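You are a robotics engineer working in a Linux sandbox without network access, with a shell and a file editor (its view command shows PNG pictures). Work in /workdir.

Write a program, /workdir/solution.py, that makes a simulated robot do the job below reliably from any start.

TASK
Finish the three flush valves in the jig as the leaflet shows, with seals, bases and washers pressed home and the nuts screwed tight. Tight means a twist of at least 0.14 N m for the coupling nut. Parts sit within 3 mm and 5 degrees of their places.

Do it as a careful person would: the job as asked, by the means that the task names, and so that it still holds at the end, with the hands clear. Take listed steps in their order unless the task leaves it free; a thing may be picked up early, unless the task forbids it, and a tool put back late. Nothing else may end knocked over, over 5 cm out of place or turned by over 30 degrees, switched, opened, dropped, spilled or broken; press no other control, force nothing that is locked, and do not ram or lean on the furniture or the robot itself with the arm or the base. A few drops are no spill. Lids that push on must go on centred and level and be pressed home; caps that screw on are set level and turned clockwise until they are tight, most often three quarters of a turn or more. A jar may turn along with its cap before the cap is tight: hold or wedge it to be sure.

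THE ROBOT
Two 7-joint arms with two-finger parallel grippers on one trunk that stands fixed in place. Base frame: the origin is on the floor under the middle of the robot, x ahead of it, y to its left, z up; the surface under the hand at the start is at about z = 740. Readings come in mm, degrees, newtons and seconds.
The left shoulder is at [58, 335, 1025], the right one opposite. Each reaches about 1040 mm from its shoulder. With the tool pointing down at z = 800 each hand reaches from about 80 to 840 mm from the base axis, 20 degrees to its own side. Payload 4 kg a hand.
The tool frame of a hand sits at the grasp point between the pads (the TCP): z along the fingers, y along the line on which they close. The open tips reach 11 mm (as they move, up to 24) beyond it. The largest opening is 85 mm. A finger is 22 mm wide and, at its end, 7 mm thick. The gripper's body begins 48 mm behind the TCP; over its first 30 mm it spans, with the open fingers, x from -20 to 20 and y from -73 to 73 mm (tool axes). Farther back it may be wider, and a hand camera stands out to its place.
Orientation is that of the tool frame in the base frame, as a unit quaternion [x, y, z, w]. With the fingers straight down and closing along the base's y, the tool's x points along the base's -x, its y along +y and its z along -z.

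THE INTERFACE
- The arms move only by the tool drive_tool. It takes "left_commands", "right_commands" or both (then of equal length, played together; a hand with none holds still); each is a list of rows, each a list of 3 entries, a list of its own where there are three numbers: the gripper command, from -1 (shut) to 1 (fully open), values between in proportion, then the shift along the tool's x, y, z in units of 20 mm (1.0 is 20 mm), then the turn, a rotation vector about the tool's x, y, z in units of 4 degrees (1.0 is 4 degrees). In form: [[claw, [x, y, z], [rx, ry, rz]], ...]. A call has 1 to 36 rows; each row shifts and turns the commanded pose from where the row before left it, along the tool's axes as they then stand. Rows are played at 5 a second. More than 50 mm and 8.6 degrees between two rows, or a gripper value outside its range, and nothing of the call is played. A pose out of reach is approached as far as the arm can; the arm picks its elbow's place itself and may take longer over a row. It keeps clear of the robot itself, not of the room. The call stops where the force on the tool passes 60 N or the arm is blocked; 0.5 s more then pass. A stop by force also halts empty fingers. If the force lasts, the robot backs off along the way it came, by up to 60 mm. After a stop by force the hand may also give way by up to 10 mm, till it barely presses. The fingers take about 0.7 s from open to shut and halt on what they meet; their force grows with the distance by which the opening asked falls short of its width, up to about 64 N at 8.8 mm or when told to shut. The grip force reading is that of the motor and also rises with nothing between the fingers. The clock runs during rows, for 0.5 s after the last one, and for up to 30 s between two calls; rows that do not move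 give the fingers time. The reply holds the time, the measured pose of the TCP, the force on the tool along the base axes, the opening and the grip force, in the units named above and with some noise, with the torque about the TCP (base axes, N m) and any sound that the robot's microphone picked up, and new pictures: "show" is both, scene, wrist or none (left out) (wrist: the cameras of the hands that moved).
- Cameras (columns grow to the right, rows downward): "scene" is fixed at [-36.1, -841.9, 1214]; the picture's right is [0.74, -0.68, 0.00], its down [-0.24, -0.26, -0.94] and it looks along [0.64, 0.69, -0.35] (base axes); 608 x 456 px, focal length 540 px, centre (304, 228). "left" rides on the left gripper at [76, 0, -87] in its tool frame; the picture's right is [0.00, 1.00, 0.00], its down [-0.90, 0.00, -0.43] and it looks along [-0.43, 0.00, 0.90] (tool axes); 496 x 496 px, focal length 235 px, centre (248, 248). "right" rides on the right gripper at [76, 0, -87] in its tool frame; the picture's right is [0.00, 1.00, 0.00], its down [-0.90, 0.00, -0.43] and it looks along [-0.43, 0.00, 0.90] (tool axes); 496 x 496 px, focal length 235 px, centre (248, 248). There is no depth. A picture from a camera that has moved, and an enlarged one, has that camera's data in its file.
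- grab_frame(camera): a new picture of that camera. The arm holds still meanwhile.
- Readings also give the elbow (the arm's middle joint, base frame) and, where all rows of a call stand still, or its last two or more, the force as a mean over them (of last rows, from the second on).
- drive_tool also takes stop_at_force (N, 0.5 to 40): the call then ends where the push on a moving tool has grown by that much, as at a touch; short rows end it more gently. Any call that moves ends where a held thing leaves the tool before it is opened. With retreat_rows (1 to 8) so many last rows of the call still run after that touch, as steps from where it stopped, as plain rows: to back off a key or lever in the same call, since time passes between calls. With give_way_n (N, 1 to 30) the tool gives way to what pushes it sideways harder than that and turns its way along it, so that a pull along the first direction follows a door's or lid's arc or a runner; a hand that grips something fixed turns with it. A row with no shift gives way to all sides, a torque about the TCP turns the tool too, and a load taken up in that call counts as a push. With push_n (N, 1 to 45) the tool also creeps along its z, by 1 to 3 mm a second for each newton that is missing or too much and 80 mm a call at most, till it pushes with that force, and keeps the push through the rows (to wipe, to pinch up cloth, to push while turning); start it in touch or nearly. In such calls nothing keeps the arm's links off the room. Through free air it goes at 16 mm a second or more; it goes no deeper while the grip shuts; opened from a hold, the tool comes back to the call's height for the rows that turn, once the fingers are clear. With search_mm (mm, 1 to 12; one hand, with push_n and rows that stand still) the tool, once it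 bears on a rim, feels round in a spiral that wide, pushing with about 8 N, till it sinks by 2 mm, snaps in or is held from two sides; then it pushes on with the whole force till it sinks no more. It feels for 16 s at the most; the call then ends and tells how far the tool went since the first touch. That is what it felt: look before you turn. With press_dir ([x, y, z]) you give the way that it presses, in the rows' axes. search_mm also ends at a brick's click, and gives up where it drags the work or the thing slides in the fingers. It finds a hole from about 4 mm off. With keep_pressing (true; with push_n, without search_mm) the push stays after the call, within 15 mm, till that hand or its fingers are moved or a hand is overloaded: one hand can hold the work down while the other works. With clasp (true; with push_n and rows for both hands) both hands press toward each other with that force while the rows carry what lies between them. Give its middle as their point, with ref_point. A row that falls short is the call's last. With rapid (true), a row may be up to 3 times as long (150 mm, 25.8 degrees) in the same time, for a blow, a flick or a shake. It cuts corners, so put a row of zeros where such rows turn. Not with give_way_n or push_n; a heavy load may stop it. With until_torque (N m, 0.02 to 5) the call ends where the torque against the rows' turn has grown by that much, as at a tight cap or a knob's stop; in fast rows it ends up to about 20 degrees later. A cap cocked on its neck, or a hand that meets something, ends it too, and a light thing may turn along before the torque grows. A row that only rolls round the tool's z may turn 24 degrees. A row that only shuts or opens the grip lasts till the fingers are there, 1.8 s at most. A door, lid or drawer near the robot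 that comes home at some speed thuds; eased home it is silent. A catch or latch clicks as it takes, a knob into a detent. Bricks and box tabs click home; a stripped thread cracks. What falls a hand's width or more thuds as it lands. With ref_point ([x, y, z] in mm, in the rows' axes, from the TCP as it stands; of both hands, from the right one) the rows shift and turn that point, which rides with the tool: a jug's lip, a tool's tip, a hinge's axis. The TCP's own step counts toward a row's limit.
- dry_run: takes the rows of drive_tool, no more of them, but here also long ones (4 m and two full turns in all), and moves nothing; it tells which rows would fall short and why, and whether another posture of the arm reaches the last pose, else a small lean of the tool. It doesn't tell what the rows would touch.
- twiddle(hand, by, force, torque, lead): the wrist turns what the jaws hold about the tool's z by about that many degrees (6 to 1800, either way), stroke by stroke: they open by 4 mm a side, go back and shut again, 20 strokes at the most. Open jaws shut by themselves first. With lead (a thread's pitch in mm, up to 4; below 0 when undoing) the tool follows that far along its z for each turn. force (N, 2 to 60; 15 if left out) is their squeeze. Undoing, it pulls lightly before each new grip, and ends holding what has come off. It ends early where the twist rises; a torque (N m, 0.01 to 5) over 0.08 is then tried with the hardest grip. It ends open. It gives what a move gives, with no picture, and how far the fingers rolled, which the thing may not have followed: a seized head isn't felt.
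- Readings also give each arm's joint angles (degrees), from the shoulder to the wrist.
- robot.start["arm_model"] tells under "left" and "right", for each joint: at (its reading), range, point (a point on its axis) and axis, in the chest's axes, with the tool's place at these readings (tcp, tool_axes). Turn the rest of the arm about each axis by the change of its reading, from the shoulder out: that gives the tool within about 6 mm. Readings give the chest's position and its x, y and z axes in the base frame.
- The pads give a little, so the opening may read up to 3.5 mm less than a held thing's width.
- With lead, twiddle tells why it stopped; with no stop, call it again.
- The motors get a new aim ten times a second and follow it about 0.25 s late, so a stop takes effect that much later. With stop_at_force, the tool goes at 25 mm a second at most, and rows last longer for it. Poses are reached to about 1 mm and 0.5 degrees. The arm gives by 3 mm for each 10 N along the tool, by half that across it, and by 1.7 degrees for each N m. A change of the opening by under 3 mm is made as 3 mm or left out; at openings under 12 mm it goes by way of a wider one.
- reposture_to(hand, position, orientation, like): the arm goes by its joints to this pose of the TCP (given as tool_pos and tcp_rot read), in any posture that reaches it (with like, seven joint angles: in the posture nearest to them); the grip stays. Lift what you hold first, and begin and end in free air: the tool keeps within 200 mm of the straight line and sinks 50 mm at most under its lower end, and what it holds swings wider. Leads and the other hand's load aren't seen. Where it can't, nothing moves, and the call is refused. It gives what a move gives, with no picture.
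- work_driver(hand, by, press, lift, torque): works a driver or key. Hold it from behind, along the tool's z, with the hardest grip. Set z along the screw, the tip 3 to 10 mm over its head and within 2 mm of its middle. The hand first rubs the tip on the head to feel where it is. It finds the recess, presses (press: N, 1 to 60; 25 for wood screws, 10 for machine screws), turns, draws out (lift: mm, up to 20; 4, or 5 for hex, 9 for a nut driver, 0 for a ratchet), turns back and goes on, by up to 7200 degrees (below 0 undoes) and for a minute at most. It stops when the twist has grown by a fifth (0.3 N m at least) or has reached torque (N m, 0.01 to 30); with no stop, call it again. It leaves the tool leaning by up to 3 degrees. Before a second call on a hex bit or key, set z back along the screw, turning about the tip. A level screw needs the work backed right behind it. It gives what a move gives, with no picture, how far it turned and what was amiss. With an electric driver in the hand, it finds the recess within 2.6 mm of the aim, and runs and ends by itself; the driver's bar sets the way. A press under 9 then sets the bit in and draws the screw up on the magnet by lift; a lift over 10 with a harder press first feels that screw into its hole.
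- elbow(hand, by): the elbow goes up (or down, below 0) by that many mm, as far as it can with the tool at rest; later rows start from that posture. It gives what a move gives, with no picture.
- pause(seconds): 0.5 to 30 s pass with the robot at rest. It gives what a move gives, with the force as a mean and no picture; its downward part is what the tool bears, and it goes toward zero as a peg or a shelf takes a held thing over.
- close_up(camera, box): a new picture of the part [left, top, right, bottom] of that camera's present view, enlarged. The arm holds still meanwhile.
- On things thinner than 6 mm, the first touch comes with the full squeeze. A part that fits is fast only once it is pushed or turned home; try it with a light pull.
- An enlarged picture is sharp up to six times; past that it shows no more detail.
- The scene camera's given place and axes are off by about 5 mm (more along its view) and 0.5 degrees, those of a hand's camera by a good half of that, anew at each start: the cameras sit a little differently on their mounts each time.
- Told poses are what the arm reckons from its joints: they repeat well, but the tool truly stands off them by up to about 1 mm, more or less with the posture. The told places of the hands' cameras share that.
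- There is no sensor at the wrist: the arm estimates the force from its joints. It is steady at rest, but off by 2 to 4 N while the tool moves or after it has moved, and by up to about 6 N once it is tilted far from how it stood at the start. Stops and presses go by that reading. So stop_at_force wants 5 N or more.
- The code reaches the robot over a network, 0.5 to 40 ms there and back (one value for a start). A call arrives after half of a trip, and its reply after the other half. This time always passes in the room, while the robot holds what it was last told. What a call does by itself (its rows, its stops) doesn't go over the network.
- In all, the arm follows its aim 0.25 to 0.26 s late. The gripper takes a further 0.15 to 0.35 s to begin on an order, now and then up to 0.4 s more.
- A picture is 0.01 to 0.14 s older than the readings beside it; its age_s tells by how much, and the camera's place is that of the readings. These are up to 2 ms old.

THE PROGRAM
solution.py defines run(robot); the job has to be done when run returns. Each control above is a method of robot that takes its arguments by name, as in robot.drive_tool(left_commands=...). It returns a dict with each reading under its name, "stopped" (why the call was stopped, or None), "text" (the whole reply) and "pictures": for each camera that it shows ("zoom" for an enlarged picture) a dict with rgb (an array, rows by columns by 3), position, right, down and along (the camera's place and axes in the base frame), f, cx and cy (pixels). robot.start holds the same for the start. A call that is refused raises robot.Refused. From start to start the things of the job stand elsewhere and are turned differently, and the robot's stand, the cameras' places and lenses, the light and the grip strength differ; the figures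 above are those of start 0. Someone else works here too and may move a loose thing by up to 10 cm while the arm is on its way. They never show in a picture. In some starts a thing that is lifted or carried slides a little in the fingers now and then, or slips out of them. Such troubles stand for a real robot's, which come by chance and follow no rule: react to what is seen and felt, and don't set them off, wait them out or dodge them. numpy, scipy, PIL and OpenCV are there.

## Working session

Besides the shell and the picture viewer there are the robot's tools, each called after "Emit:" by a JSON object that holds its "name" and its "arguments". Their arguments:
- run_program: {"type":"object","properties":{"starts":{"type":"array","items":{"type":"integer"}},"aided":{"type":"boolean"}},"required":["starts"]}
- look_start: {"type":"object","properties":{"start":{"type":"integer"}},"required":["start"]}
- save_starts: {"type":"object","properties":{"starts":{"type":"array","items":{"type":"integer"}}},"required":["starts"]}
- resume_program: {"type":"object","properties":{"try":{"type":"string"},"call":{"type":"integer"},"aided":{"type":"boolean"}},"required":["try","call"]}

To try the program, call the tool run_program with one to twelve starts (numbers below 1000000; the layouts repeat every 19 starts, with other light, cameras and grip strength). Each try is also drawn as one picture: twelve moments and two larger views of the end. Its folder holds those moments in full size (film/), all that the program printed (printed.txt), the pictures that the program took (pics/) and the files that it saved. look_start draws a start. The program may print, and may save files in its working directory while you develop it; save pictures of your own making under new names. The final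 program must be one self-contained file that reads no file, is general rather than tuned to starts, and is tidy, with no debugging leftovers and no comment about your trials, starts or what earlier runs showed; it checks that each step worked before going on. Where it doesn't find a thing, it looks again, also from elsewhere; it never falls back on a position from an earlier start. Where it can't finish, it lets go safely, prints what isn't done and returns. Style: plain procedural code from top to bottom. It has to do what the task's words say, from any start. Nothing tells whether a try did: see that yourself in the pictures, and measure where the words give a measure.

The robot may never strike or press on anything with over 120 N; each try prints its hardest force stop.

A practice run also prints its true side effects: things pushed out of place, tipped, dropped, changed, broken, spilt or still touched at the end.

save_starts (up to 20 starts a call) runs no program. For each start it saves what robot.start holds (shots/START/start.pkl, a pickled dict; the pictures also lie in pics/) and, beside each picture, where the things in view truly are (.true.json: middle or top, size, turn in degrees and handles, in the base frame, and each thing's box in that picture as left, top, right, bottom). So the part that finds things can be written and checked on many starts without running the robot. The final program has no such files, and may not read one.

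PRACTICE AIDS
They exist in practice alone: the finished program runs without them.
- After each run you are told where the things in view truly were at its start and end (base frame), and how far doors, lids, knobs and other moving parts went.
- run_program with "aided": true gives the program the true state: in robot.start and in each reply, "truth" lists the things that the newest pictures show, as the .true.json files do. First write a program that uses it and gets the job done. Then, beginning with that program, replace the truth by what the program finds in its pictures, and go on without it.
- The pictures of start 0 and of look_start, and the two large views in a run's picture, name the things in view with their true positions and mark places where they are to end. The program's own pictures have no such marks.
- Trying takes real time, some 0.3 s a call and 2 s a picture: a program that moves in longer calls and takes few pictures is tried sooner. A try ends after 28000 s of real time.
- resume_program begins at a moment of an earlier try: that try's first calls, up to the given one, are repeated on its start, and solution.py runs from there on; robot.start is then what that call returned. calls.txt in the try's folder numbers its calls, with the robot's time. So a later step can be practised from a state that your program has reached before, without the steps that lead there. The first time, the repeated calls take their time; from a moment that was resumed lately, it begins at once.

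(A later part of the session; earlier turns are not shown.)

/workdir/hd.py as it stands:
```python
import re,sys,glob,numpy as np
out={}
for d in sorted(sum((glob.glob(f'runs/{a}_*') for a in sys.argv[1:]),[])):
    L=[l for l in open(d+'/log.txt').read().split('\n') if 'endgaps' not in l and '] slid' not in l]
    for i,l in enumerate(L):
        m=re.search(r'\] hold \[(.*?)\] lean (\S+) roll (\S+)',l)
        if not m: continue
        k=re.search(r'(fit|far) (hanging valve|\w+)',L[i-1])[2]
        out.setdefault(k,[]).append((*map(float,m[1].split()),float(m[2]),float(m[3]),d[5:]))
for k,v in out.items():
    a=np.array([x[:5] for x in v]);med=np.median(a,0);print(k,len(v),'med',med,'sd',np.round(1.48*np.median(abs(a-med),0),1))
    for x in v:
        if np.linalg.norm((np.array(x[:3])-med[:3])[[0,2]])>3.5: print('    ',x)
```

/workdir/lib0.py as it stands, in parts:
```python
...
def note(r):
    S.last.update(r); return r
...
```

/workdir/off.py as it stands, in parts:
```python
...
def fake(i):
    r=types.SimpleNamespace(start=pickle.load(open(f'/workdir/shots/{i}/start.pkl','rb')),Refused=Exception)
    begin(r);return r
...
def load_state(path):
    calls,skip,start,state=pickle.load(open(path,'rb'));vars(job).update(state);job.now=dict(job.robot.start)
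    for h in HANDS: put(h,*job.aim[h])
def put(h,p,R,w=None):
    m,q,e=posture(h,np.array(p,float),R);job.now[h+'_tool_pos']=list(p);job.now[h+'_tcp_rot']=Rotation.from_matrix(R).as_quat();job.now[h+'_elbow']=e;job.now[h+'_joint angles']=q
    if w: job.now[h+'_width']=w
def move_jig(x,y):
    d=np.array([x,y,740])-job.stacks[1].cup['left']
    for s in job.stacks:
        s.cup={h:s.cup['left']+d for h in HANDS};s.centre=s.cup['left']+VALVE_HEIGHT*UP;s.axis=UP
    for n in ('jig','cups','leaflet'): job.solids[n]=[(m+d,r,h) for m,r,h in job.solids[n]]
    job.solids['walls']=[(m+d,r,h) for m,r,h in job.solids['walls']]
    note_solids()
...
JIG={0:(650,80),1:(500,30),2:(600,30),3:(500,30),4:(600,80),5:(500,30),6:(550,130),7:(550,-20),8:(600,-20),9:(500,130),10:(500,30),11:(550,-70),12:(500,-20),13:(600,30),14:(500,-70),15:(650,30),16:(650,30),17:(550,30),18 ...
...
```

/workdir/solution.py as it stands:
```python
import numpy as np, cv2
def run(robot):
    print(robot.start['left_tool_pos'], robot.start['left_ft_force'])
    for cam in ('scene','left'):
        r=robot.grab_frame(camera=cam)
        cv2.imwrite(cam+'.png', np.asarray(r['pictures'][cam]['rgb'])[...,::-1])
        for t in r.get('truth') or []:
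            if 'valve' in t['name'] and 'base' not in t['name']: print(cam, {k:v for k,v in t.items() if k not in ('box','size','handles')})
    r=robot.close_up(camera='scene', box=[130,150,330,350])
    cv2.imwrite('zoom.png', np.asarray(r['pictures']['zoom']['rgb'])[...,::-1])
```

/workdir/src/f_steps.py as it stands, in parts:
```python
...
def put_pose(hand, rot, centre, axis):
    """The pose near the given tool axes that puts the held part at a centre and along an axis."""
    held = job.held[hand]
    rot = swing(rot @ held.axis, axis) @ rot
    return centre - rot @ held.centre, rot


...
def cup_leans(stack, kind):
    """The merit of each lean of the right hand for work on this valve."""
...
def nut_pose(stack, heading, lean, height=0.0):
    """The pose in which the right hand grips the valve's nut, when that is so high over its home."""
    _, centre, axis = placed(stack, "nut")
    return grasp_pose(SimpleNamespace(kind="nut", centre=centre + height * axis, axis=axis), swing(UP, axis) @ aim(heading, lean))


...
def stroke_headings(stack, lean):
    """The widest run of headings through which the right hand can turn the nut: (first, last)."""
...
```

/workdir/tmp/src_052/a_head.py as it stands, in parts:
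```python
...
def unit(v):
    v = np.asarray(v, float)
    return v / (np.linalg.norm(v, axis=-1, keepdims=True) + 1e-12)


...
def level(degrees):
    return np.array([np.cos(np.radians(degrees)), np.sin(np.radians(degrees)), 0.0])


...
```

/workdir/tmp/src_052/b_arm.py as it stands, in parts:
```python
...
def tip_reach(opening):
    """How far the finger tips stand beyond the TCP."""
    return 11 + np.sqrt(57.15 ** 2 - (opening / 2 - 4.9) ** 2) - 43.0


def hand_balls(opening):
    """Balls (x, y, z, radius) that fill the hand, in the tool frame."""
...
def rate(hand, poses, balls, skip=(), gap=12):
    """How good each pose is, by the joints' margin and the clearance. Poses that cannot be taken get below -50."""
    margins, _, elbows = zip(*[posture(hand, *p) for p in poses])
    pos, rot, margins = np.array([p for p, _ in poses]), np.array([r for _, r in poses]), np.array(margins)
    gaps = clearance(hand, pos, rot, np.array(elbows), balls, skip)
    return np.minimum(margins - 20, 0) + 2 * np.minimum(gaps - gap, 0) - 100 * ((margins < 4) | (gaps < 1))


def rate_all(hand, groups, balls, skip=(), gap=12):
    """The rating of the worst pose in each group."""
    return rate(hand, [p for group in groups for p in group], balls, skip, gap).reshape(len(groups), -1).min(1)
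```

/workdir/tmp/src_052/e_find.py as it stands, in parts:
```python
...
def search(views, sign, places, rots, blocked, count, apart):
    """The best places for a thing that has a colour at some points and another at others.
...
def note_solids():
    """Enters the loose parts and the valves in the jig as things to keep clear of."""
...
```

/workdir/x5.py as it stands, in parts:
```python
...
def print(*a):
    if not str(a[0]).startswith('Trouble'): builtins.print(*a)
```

```bash
cd /workdir; for b in 038 043 047 051; do python3 hd.py $b 2>/dev/null | cut -c1-110; done
```

```text
hanging valve 36 med [ 0.9   0.15  1.15 74.4  -0.1 ] sd [0.8 0.7 0.7 0.2 0.3]
seal 36 med [-1.9  -0.05 12.9  25.4  -0.7 ] sd [1.6 0.9 0.7 0.3 1.6]
base 36 med [ 0.    0.05  6.   25.15  0.  ] sd [0.4 1.  0.4 0.2 0.1]
washer 36 med [-5.4   0.1  14.1  24.85 -0.4 ] sd [1.1 0.8 0.6 0.2 0.4]
     (-8.0, -0.7, 17.8, 24.1, 0.3, '038_start18')
     (-6.3, -0.2, 10.4, 24.8, -0.1, '038_start41')
nut 35 med [-0.7  0.2 11.8 23.7 -0.2] sd [0.4 1.  0.4 1.6 0.4]
hanging valve 37 med [ 0.3 -0.2  1.1 74.3  0. ] sd [0.6 0.6 0.7 0.3 0.4]
     (6.6, 0.0, 5.4, 75.4, -0.3, '043_start100')
seal 36 med [-2.35  0.05 13.05 25.45  0.  ] sd [1.  1.  0.7 0.5 1. ]
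base 35 med [ 0.2  0.3  6.2 25.1  0. ] sd [0.6 0.9 0.6 0.1 0.3]
washer 33 med [-5.7  0.2 12.7 25.   0.1] sd [0.7 0.9 0.6 0.1 0.1]
     (-6.2, -0.2, 9.0, 24.5, 0.1, '043_start101')
nut 32 med [-0.55 -0.45 11.6  23.3  -0.1 ] sd [0.4 0.7 0.6 1.4 0.3]
     (2.4, -0.8, 8.1, 25.1, -0.3, '043_start103')
     (-0.7, -0.1, 7.5, 23.4, -0.3, '043_start107')
hanging valve 36 med [ 0.5   0.3   0.55 74.4  -0.1 ] sd [0.9 0.6 0.5 0.1 0.3]
seal 36 med [-1.65  0.2  13.2  25.5  -0.75] sd [1.  0.6 0.6 0.3 1.5]
base 36 med [ 0.1  0.3  6.1 25.1  0. ] sd [0.6 0.7 0.3 0.1 0.1]
     (-3.3, 0.5, 10.7, 35.0, 0.1, '047_start114')
     (-3.1, 0.5, 10.9, 26.0, 0.1, '047_start115')
washer 33 med [-5.3  0.2 12.  25.   0. ] sd [0.7 0.6 0.6 0.1 0.1]
     (-7.5, -0.4, 8.6, 21.6, -0.0, '047_start112')
nut 33 med [-0.8  0.  11.5 22.9 -0.1] sd [0.4 0.4 0.4 0.9 0.3]
hanging valve 36 med [ 0.8   0.    0.75 74.35  0.  ] sd [0.9 0.4 0.7 0.2 0.3]
seal 36 med [-2.05 -0.15 13.   25.4   0.15] sd [0.9 1.2 0.6 0.4 1.1]
     (-0.5, 1.0, 3.2, 20.4, -0.5, '051_start132')
base 33 med [ 0.  -0.2  6.2 25.1  0. ] sd [0.7 1.  0.4 0.3 0.3]
     (-2.5, -1.3, 12.1, 26.1, -0.1, '051_start126')
washer 33 med [-5.2 -0.4 11.9 25.   0. ] sd [1.2 0.7 0.7 0.1 0.1]
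nut 33 med [-0.7 -0.3 11.7 22.8 -0.2] sd [0.6 0.9 0.6 0.9 0.3]
```

```bash
cd /workdir; grep -l move_jig *.py; for f in $(grep -l move_jig *.py | grep -v off.py); do echo "--- $f"; cat $f | head -50; done
```

```text
off.py
t.py
t1.py
--- t.py
exec(open('off.py').read());fake(1);load_state('runs/034_start1/state_680.pkl');job.loose=[]
import truth,json
J=set()
for i in range(19):
    for c in ('scene','left','right'):
        for t in json.load(open(f'shots/{i}/pics/000_{c}.true.json'))['things']:
            if 'jig' in t['name']: J.add((i,tuple(t['centre'][:2])))
print(sorted(J)[:40])
print([ (i,truth.things(i)['unsealed flush valve'][0][:2],len(truth.things(i)['unsealed flush valve'])) for i in range(19)])
for x,y in ((500,30),(500,80),(550,80),(600,30),(650,80),(650,30)):
    move_jig(x,y);s=job.stacks[2];out=[]
    for lean in (70,75,80,85,90):
      for side in (80,90,100):
        put('right',(430,-440,1100),aim(0,18))
        rot=aim(job.front+side,lean);p=s.centre+22*UP
        m=rate('left',[(p,rot),(p-70*rot[:,2],rot)],hand_balls(85),[s.name],8).min()
        put('left',p,rot);L=cup_leans(s,'nut');ln=max(L,key=L.get)
        hs=np.arange(-60,130,5);mm=rate('right',[nut_pose(s,h,ln,5) for h in hs],hand_balls(68),[s.name],8);f,l=stroke_headings(s,ln)
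        out.append('%d/%d:%.0f,%d..%d(%.0f)'%(lean,side,m,f,l,mm[(hs>=l)&(hs<=f)].min()))
    print(x,y,ln,' '.join(out))
--- t1.py
exec(open('off.py').read())
fake(9)
load_state('runs/043_start104/state_597.pkl')
class Stop(Exception): pass
def sd(a,b,c,d):
    t=np.linspace(0,1,101)[:,None];P=a+t*(b-a);Q=c+t*(d-c);D=np.linalg.norm(P[:,None]-Q[None],axis=2);return round(D.min())
for xy in sorted(set(JIG.values())):
    move_jig(*xy);out=[];job.solids={k:v for k,v in job.solids.items() if k in("jig","cups","leaflet","walls") or k.endswith(" valve")}
    for stack in job.stacks[:2]:
        put('right',[430,-440,1100],aim(0,18),58)
        hand='left'
        foot = stack.cup[hand] + 25 * UP + (stack.axis * [1, 1, 0]) * (25 - SEAT_HEIGHT)
        options = [(off, lean) for off in (0, 8, 16, 24, 32) for lean in (57, 53, 61, 49)]
        groups = []
        for off, lean in options:
            rot, o = aim(job.front + 180 + off, lean), level(job.front + off)
            pos = foot + 26 * o - rot[:, 2] * tip_reach(4)
            groups.append([(pos + 25 * o - 45 * rot[:, 2], rot), (pos + 25 * o, rot), (pos, rot)])
        merits = rate_all(hand, groups, hand_balls(50), [stack.name], 4) - [0.6 * off + 0.3 * abs(lean - 57) for off, lean in options]
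        k=merits.argmax();put('left',*groups[k][2],5)
        f,l=stroke_headings(stack,25)
        e=posture('right',*nut_pose(stack,l,25))[2]
        out.append((options[k],round(merits[k]),job.now['left_elbow'].round().tolist(),int(f),int(l),round(np.linalg.norm(e-job.now['left_elbow']))))
        if xy in((500,130),(550,130)) and stack is job.stacks[1]: print(merits.reshape(5,4).round())
    print(xy,*out)
move_jig(500,130);stack=job.stacks[1]
foot = stack.cup[hand] + 25 * UP
for off in (0,4,8,12,16):
  for lean in (57,53,49,61):
    rot, o = aim(job.front + 180 + off, lean), level(job.front + off)
    pos = foot + 26 * o - rot[:, 2] * tip_reach(4)
    r=[posture('left',*p) for p in [(pos + 25 * o - 45 * rot[:, 2], rot), (pos + 25 * o, rot), (pos, rot)]]
    print(off,lean,[round(x[0]) for x in r],r[0][1].round(),r[2][1].round(),r[2][2].round())
```

```bash
cd /workdir; cat > t12.py <<'EOF'
exec(open('off.py').read())
fake(9)
def best_seat(stack):
    cup=stack.cup['left'];job.held['left']=SimpleNamespace(kind='valve',centre=np.array([-26.,0,7.2]),axis=unit([np.sin(np.radians(74.4)),0,-np.cos(np.radians(74.4))]))
    up=[put_pose('left',aim(job.front+side,75),cup,UP) for side in (80,85,90)]
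    job.held['left']=None
    return rate_all('left',[[(p+z*UP,r) for z in (VALVE_HEIGHT,365)] for p,r in up],hand_balls(85),gap=8).max()
def loop(stack):
    hand='left'
    foot = stack.cup[hand] + 25 * UP
    options = [(off, lean) for off in (0, 8, 16, 24, 32) for lean in (57, 53, 61, 49)]
    groups = []
    for off, lean in options:
        rot, o = aim(job.front + 180 + off, lean), level(job.front + off)
        pos = foot + 26 * o - rot[:, 2] * tip_reach(4)
        groups.append([(pos + 25 * o - 45 * rot[:, 2], rot), (pos + 25 * o, rot), (pos, rot)])
    m = rate_all(hand, groups, hand_balls(50), [stack.name], 4) - [0.6 * off + 0.3 * abs(lean - 57) for off, lean in options]
    return m.max(),groups[m.argmax()][2]
def body(stack):
    pos = stack.centre + 22 * stack.axis
    rots = [aim(job.front + side, lean) for lean in (85, 80, 90) for side in (90, 80, 100)]
    groups = [[(pos - back * rot[:, 2], rot) for back in (95, 45, 0)] for rot in rots]
    m = rate_all('left', groups, hand_balls(85), [stack.name], 8)
    return m.max(),groups[m.argmax()][2]
seen=set(JIG.values())
for x in (450,500,550,600,650,700):
  for y in (-120,-70,-20,30,80,130,180):
    load_state('runs/053_start142/state_489.pkl');job.loose=[]
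    move_jig(x,y);out=[]
    put('right',[430,-440,1100],aim(0,18),58);put('left',[430,440,1100],aim(0,18),85)
    keep=[s.parts for s in job.stacks]
    for i,s in enumerate(job.stacks):
        for j,o in enumerate(job.stacks): o.parts=['valve']*(j<i)
        note_solids();out.append('%4.0f'%best_seat(s))
    for s,k in zip(job.stacks,keep): s.parts=k
    note_solids();out.append('|')
    for s in job.stacks:
        out.append(''.join(str(len(cup_leans(s,k))) for k in ('seal','base','washer','nut')))
    out.append('|')
    for s in job.stacks:
        put('right',[430,-440,1100],aim(0,18),58)
        m,at=(body if s is job.stacks[2] else loop)(s)
        L=cup_leans(s,'nut')
        if m<-90 or not L: out.append('  %4.0f XXXXXXXXX'%m);continue
        put('left',*at,5);ln=max(L,key=L.get);f,l=stroke_headings(s,ln)
        mm=rate('right',[nut_pose(s,h,ln,5) for h in np.arange(l,f+1,5)],hand_balls(68),[s.name],8).min()
        out.append('  %4.0f %3d(%4.0f)'%(m,f-l,mm))
    print(x,'%4d'%y,'*' if (x,y) in seen else ' ',*out)
EOF
python3 t12.py
```

```text
450 -120      0    0    0 | 7777 7777 7777 |     -2 100(   0)    -11 100(   0)   -230 XXXXXXXXX
450  -70      0    0    0 | 7777 7777 7777 |     -2 100(   0)    -15 100(   0)   -184 XXXXXXXXX
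450  -20      0    0    0 | 7777 7777 7777 |    -11 100(   0)    -12  95(  -0)      0 100(   0)
450   30      0    0    0 | 7777 7777 7777 |    -16 100(   0)   -121 XXXXXXXXX      0 100(   0)
450   80      0    0    0 | 7777 7777 7777 |    -12  95(   0)    -17 100(   0)      0 100(   0)
450  130      0    0    0 | 7777 7777 7666 |   -120 XXXXXXXXX    -21 100(   0)      0 100(   0)
450  180      0    0    0 | 7777 7777 5554 |    -16  95(   0)    -26 100(   0)      0  75(   0)
500 -120      0    0    0 | 7777 7777 7777 |      0 100(   0)     -1 100(   0)   -121 XXXXXXXXX
500  -70 *    0    0    0 | 7777 7777 7777 |     -1 100(   0)     -4 100(   0)      0 100(   0)
500  -20 *    0    0    0 | 7777 7777 7777 |     -1 100(   0)     -2 100(   0)      0 100(   0)
500   30 *    0    0    0 | 7777 7777 7777 |     -3 100(   0)     -8 100(   0)      0 100(   0)
500   80      0    0    0 | 7777 7777 7676 |     -2 100(   0)    -15 100(   0)      0 100(   0)
500  130 *    0    0    0 | 7777 7777 6555 |     -7 100(   0)    -20  95(   0)      0  85(   0)
500  180      0    0    0 | 7777 7777 4443 |    -15 100(   0)    -24  70(  -2)      0  70(   0)
550 -120      0    0    0 | 7777 7777 7777 |      0 100(   0)      0 100(   0)      0 100(   0)
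550  -70 *    0    0    0 | 7777 7777 7777 |      0 100(   0)      0 100(   0)      0 100(   0)
550  -20 *    0    0    0 | 7777 7777 7777 |      0 100(   0)     -1 100(   0)      0 100(   0)
550   30 *    0    0    0 | 7777 7777 7677 |      0 100(   0)     -5 100(   0)      0 100(   0)
550   80      0    0    0 | 7777 7777 6555 |     -1 100(   0)    -10 100(   0)      0  95(  -1)
550  130 *    0    0    0 | 7777 7777 5443 |     -4 100(   0)    -16 100(  -1)      0  80(  -1)
550  180      0    0    0 | 7777 6565 3332 |     -9 100(   0)    -20  60(   0)      0  80(   0)
600 -120      0    0    0 | 7777 7777 7777 |      0 100(   0)      0 100(   0)      0 100(   0)
600  -70      0    0    0 | 7777 7777 7777 |      0 100(   0)      0 100(   0)      0 100(   0)
600  -20 *    0    0    0 | 7777 7777 7676 |      0 100(   0)      0 100(   0)      0 100(   0)
600   30 *    0    0    0 | 7777 7777 6555 |      0 100(   0)     -1 100(   0)      0  90(   0)
600   80 *    0    0    0 | 7777 7676 5444 |      0 100(   0)     -6 100(   0)      0  80(   0)
600  130      0    0    0 | 7777 6565 3332 |     -1 100(   0)    -12  95(  -1)      0  85(   0)
600  180      0    0    0 | 7777 5444 2220 |     -6 100(   0)    -16  80(   0)      0 XXXXXXXXX
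650 -120      0    0    0 | 7777 7777 7777 |      0 100(   0)      0 100(   0)      0 100(   0)
650  -70      0    0    0 | 7777 7777 6666 |      0 100(   0)      0 100(   0)      0 100(   0)
650  -20      0    0    0 | 7777 7777 5555 |      0 100(   0)      0 100(   0)      0  80(   0)
650   30 *    0    0    0 | 7777 7666 5443 |      0 100(   0)      0 100(   0)      0  75(   0)
650   80 *    0    0    0 | 7777 6555 3332 |      0 100(   0)     -2  90(  -1)      0  85(  -0)
650  130      0    0    0 | 7666 5443 2221 |      0 100(   0)     -6  75(   0)      0  60(  -0)
650  180      0    0    0 | 6555 4332 1110 |     -1  90(   0)    -11  80(   0)      0 XXXXXXXXX
700 -120     -5    0    0 | 7777 7777 6555 |      0 100(   0)      0 100(   0)      0  90(   0)
700  -70      0    0    0 | 7777 7666 5554 |      0 100(   0)      0 100(   0)      0  90(   0)
700  -20      0    0    0 | 7777 6565 4443 |      0 100(   0)      0  95(  -0)      0  85(   0)
700   30      0    0    0 | 7666 5554 3332 |      0 100(   0)      0  90(   0)      0  80(  -1)
700   80      0    0    0 | 6565 4443 2220 |      0  95(   0)      0  85(   0)      0 XXXXXXXXX
700  130      0    0    0 | 5554 3332 1110 |      0  90(   0)     -1  80(   0)      0 XXXXXXXXX
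700  180      0    0   -2 | 4443 2220 0000 |      0  85(   0)     -5 XXXXXXXXX      0 XXXXXXXXX
```

```bash
cd /workdir; cat > fin.sh <<'EOF'
#!/bin/bash
cat src/[a-x]_*.py | grep -v '^ *note(' > solution.py
python3 -m py_compile solution.py
EOF
chmod +x fin.sh; ./fin.sh; wc solution.py; python3 - <<'EOF'
import ast,re,collections
s=open('/workdir/solution.py').read();t=ast.parse(s)
names=collections.Counter(re.findall(r'[A-Za-z_][A-Za-z_0-9]*',s))
for n in t.body:
    if isinstance(n,ast.FunctionDef) and names[n.name]<2: print('unused fn',n.name)
    if isinstance(n,ast.Assign):
        for x in ast.walk(n.targets[0]):
            if isinstance(x,ast.Name) and names[x.id]<2: print('unused',x.id)
for f in ast.walk(t):
    if isinstance(f,ast.FunctionDef):
        st={x.id for x in ast.walk(f) if isinstance(x,ast.Name) and isinstance(x.ctx,ast.Store)}|{a.arg for a in f.args.args}
        ld={x.id for x in ast.walk(f) if isinstance(x,ast.Name) and isinstance(x.ctx,ast.Load)}
        if st-ld-{'_'}: print(f.name,st-ld-{'_'})
L=[len(l) for l in s.split('\n')];print([(k,sum(x>k for x in L)) for k in (100,110,120,130,140)])
print([l for l in s.split('\n') if re.search(r'note\(|truth|DBG|open\(|start \d',l)])
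print(re.findall(r'\n\n\n\n+.*',s), re.findall(r'[^\n]\n\n?(?:def |# -----).*',s))
EOF
which black autopep8 pyflakes flake8 yapf; python3 -c "import black" 2>&1 | tail -1
```

```text
 1883 12822 92491 solution.py
[(100, 194), (110, 112), (120, 55), (130, 15), (140, 0)]
[]
['\n\n\n\n# ---------------------------------------------------------------- finding things'] ['y\n\ndef unit(v):', 'm\n\ndef spin_z(t):', ')\n\n# ---------------------------------------------------------------- moving', ')\n\n# ---------------------------------------------------------------- pictures and outlines', 's\n\ndef table_colour(view):', 's\n\ndef note_solids():', 'k\n\ndef holding(hand):', 's\n\ndef face_loop(hand, stack):', 's\n\ndef cup_leans(stack, kind):', 'b\n\ndef recover():']
ModuleNotFoundError: No module named 'black'which: no black in (/usr/local/sbin:/usr/local/bin:/usr/sbin:/usr/bin:/sbin:/bin)
which: no autopep8 in (/usr/local/sbin:/usr/local/bin:/usr/sbin:/usr/bin:/sbin:/bin)
which: no pyflakes in (/usr/local/sbin:/usr/local/bin:/usr/sbin:/usr/bin:/sbin:/bin)
which: no flake8 in (/usr/local/sbin:/usr/local/bin:/usr/sbin:/usr/bin:/sbin:/bin)
which: no yapf in (/usr/local/sbin:/usr/local/bin:/usr/sbin:/usr/bin:/sbin:/bin)
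```

```bash
cd /workdir; cp solution.py tmp/before_wrap.py; awk 'length>120{print FILENAME":"FNR": "$0}' src/[a-x]_*.py | sed 's/^src.//'
```

```text
a_head.py:33:     "base": [(28.1, 0), (33.8, 0), (33.8, 7.3), (38.8, 7.3), (39, 12.6), (28.7, 12.3), (28.7, 29), (38.9, 29), (38.9, 32),
a_head.py:66:     "washer": SimpleNamespace(laid=16, tip=0, home=86.5, at=3, pads=(-5.5, 0, 12.7), open=78, shut=56.5, size=59, frame=45,
a_head.py:75:              dict(tip=85, laid=38.2, pads=(0, 0, 11), open=62, sure=0.4), dict(tip=180, laid=82.7, at=10, open=85, size=78)],
c_move.py:95:     return drive(hand, [(centre + spin @ (pos - centre) + axis * along, spin @ rot) for spin, along in spins], **options)
c_move.py:150:     outs, ins = ([[e]] + [[e, stop(e[0] - back * e[1][:, 2] + up * UP, e[1])] for back, up in ways[1:]] for e in (start, end))
c_move.py:161:             first, last = (next((way for way in side[:4] + side[:3:-1][:4] if clear(way[-1], via)), None) for side in (outs, ins))
d_see.py:101:             lit = [n[0] * (points[:, :2] @ [x, y] / r - r) + n[1] * (height - h) > 0 for n in (normals[i - 1], normals[i])]
d_see.py:154:         matches = [match_edges(v, moved(x, p), moved(x, p + t) - moved(x, p), reach) for v, (p, t) in zip(views, models)]
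d_see.py:239:     x, share = fit_edges([view], [model], moved, np.array([10, 10, 20, 1.2, 1.2, 1.2]), (6, 4, 3, 2), np.r_[start, 0, 0, 0])
e_find.py:85:     seen = np.max([sample(open_map(v, ()) * colour_map(v, "table"), np.clip(project(v, places), -9, 9000)) for v in views], 0)
e_find.py:130:     inside = np.vstack([arc([0, k * CUP_PITCH, z], r, -115, 130, 8)[0] for k in (-1, 0, 1) for r, z in ((40, CUP_TOP), (34, 125))])
e_find.py:131:     outside = np.vstack([line((x, -130, z), (x, 130, z), 16)[0] for x, z in ((50, CUP_TOP), (-55, 10), (-60, CUP_TOP), (70, CUP_TOP))])
e_find.py:138:     job.solids["jig"] = [box(cups[1], rot, (-61, -158, 0), (75, 158, 11)), box(cups[1], rot, (43, -135, 0), (56, 135, CUP_TOP))]
e_find.py:146:     outside = np.vstack([line((0, -210, -15), (0, 210, -15), 24)[0]] + [line((0, y, 0), (0, y, 150), 8)[0] for y in (-225, 225)])
e_find.py:149:     points, tangents = joined([line((0, -210, 0), (0, 210, 0), 40)] + [line((0, y, 0), (0, y, 297), 24) for y in (-210, 210)])
e_find.py:153:     job.solids["leaflet"] = [box(place, rot @ sheet, (-2, -213, 0), (30, 213, 302)), box(place, rot, (0, -213, -5), (185, 213, 10))]
e_find.py:160:     inside, outside = (np.vstack([arc([0, 0, h], r, 7 * h, 7 * h + 360, 11)[0] for r, h in rings]) @ rot.T for rings in sides)
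e_find.py:162:         outside = np.array([(h * rot[0, 2] + x, side * r, h * rot[2, 2]) for r, h in sides[1] for side in (-1, 1) for x in (-6, 6)])
e_find.py:191:     job.solids = {name: solids for name, solids in job.solids.items() if name in ("walls", "jig", "cups", "leaflet", "rails")}
e_find.py:205:     return 3 - sum(kind in stack.parts for stack in job.stacks) - sum(bool(held) and held.kind == kind for held in job.held.values())
e_find.py:226:                 part.centre, tilted, share = fit_part(view, kind, centre, axis, (6, 6, 0.1), 3 if tip % 180 else 0.1, tries=2)
e_find.py:236:         blocked = fixed + [part.name for part in job.loose if part.kind != kind and part.kind in ("valve", "base") and kind != "valve"]
e_find.py:238:             max(in_sight(view, part, blocked) for view in views) < 0.95 or near is not None and np.linalg.norm(part.centre - near) > 240)]
e_find.py:271:     """Values about a middle one. The first is the middle itself at a step's first try, and another one at each further try."""
f_steps.py:41:     for slack, lean, tip in (((7, 1, 10), 0.3 if kind == "washer" else 2, 0), ((9, 1, 12), 2, 12), ((14, 1, 30), 3, 26)):
f_steps.py:89:     spots = [spot for spot, _ in job.picks if spot[2] < TABLE + 2 and all(np.linalg.norm(spot - one) > 95 for one in others)]
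f_steps.py:93:         for spot, heading in [(spot, heading) for spot in spots[-6:] for heading in range(-160, 200, 20) if abs(lean) < 75]:
f_steps.py:99:             groups.append([(pos, down), (pos + 110 * UP, down), grasp_pose(goal, aim(bearing(-axis), 60) if tip else aim(20, 28))])
f_steps.py:101:     return max([(merit + plan[0], *plan[1:]) for merit, plan in zip(merits, plans)], key=lambda plan: plan[0], default=(-200,))
f_steps.py:112:             merits = rate_all(hand, groups, hand_balls(spec.open), [part.name], 6) - 0.15 * abs(lean) - 0.2 * abs(rolls) * (spec.tip < 180)
f_steps.py:125:     headings = {bearing(part.axis): 0} if part.kind == "valve" else {h: -0.03 * abs(wrap(h - 20)) for h in range(-170, 190, 10)}
f_steps.py:130:         headings = {wrap(bearing(job.rails[:, 0]) + side + off): -0.2 * abs(off) for side in (0, 180) for off in (0, -8, 8, -16, 16)}
f_steps.py:137:     merits = rate_all(hand, [[(pos + up * UP, rot) for up in (0, 40, 80, 120)] for pos, rot in poses], balls, ("table", part.name))
f_steps.py:163:     fits = [(*fit_part(view, part.kind, *guess, (7, 7, 1), 2 if spec.tip % 180 else 0.2), guess[1]) for guess in guesses]
f_steps.py:180:     heading, lean = (20, 25) if has_fallen(part) else (bearing(np.cross(UP, rot[:, 1])), np.degrees(np.arcsin(rot[2, 0])))
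f_steps.py:182:     travel(hand, *viewpoint(hand, middle, (330, 280, 380), around(heading, 60, 20), around(lean + 5, 20, 10), [part.name]))
f_steps.py:211:     job.held[hand] = SimpleNamespace(kind=part.kind, spec=spec, centre=rot.T @ (part.centre - pos), axis=rot.T @ part.axis,
f_steps.py:271:     centre, axis, _ = fit_part(view, "valve", stack.centre, stack.axis, (4, 0.5, 1), 0.1, heights=(-160, -105), frame=frame)
f_steps.py:284:     merits = rate_all(hand, [[(pos + z * UP, rot) for z in (VALVE_HEIGHT, 365)] for pos, rot in upright], hand_balls(85), gap=8)
f_steps.py:343:         poses = [(point + (60 if kind != "nut" else 10) * UP - aim(h, lean) @ spec.pads, aim(h, lean)) for h in range(-30, 110, 10)]
f_steps.py:351:     """Updates how the valve stands from the picture of its top part. Parts named in hidden do not count as being on it."""
f_steps.py:381:     """Measures the held part and the valve with one camera, and brings the part over the valve. Returns the tool axes."""
f_steps.py:412:     """Lowers the held part from start until it bears no higher than touch over its home. Returns the force when free."""
f_steps.py:462:     """Looks down on the valve's top part. Returns how high it lies over its home, or None where it is not to be seen."""
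f_steps.py:477:         span, frame = 24 if kind == "washer" else 6, np.column_stack([np.cross(stack.rot[:, 1], axis), stack.rot[:, 1], axis])
f_steps.py:478:         centre, _, share = fit_part(view, kind, home + (span - 2) * axis, axis, (3, 3, span), 5, covers, frame=frame, tip=28)
f_steps.py:548:     merits = rate_all(hand, groups, hand_balls(50), [stack.name], 4) - [0.6 * off + 0.3 * abs(lean - 57) for off, lean in options]
f_steps.py:584:     return grasp_pose(SimpleNamespace(kind="nut", centre=centre + height * axis, axis=axis), swing(UP, axis) @ aim(heading, lean))
f_steps.py:588:     """Turns the right hand about the nut to a heading. It ends at the given height or, with sink, that much lower than it is."""
f_steps.py:603:     runs = [(5 * (j - i) + 4 * merits[i:j + 1].min() - 0.05 * abs(headings[i] + headings[j] - 50), headings[j], headings[i])
f_steps.py:611:     The hand bears down on the nut and grips it lightly until it bites, since a pull or a wrench would draw the base out of its catch."""
f_steps.py:728:     """Frees both hands after a step went wrong and looks for what they lost. A part that keeps failing is put back, to be taken afresh."""
f_steps.py:756:     job.stacks = [SimpleNamespace(name=f"{side} valve", parts=[], offered=None, unseen=0) for side in ("right", "middle", "left")]
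f_steps.py:784:     travel(hand, *viewpoint(hand, middle + CUP_TOP * UP, (190, 230), around(heading, 30, 15), (25, 35), ["jig", "cups"]))
f_steps.py:822:         steps += [(f"screwing the nut onto the {stack.name}", fit_nut, stack), (f"setting the {stack.name} straight", straighten, stack)]
```

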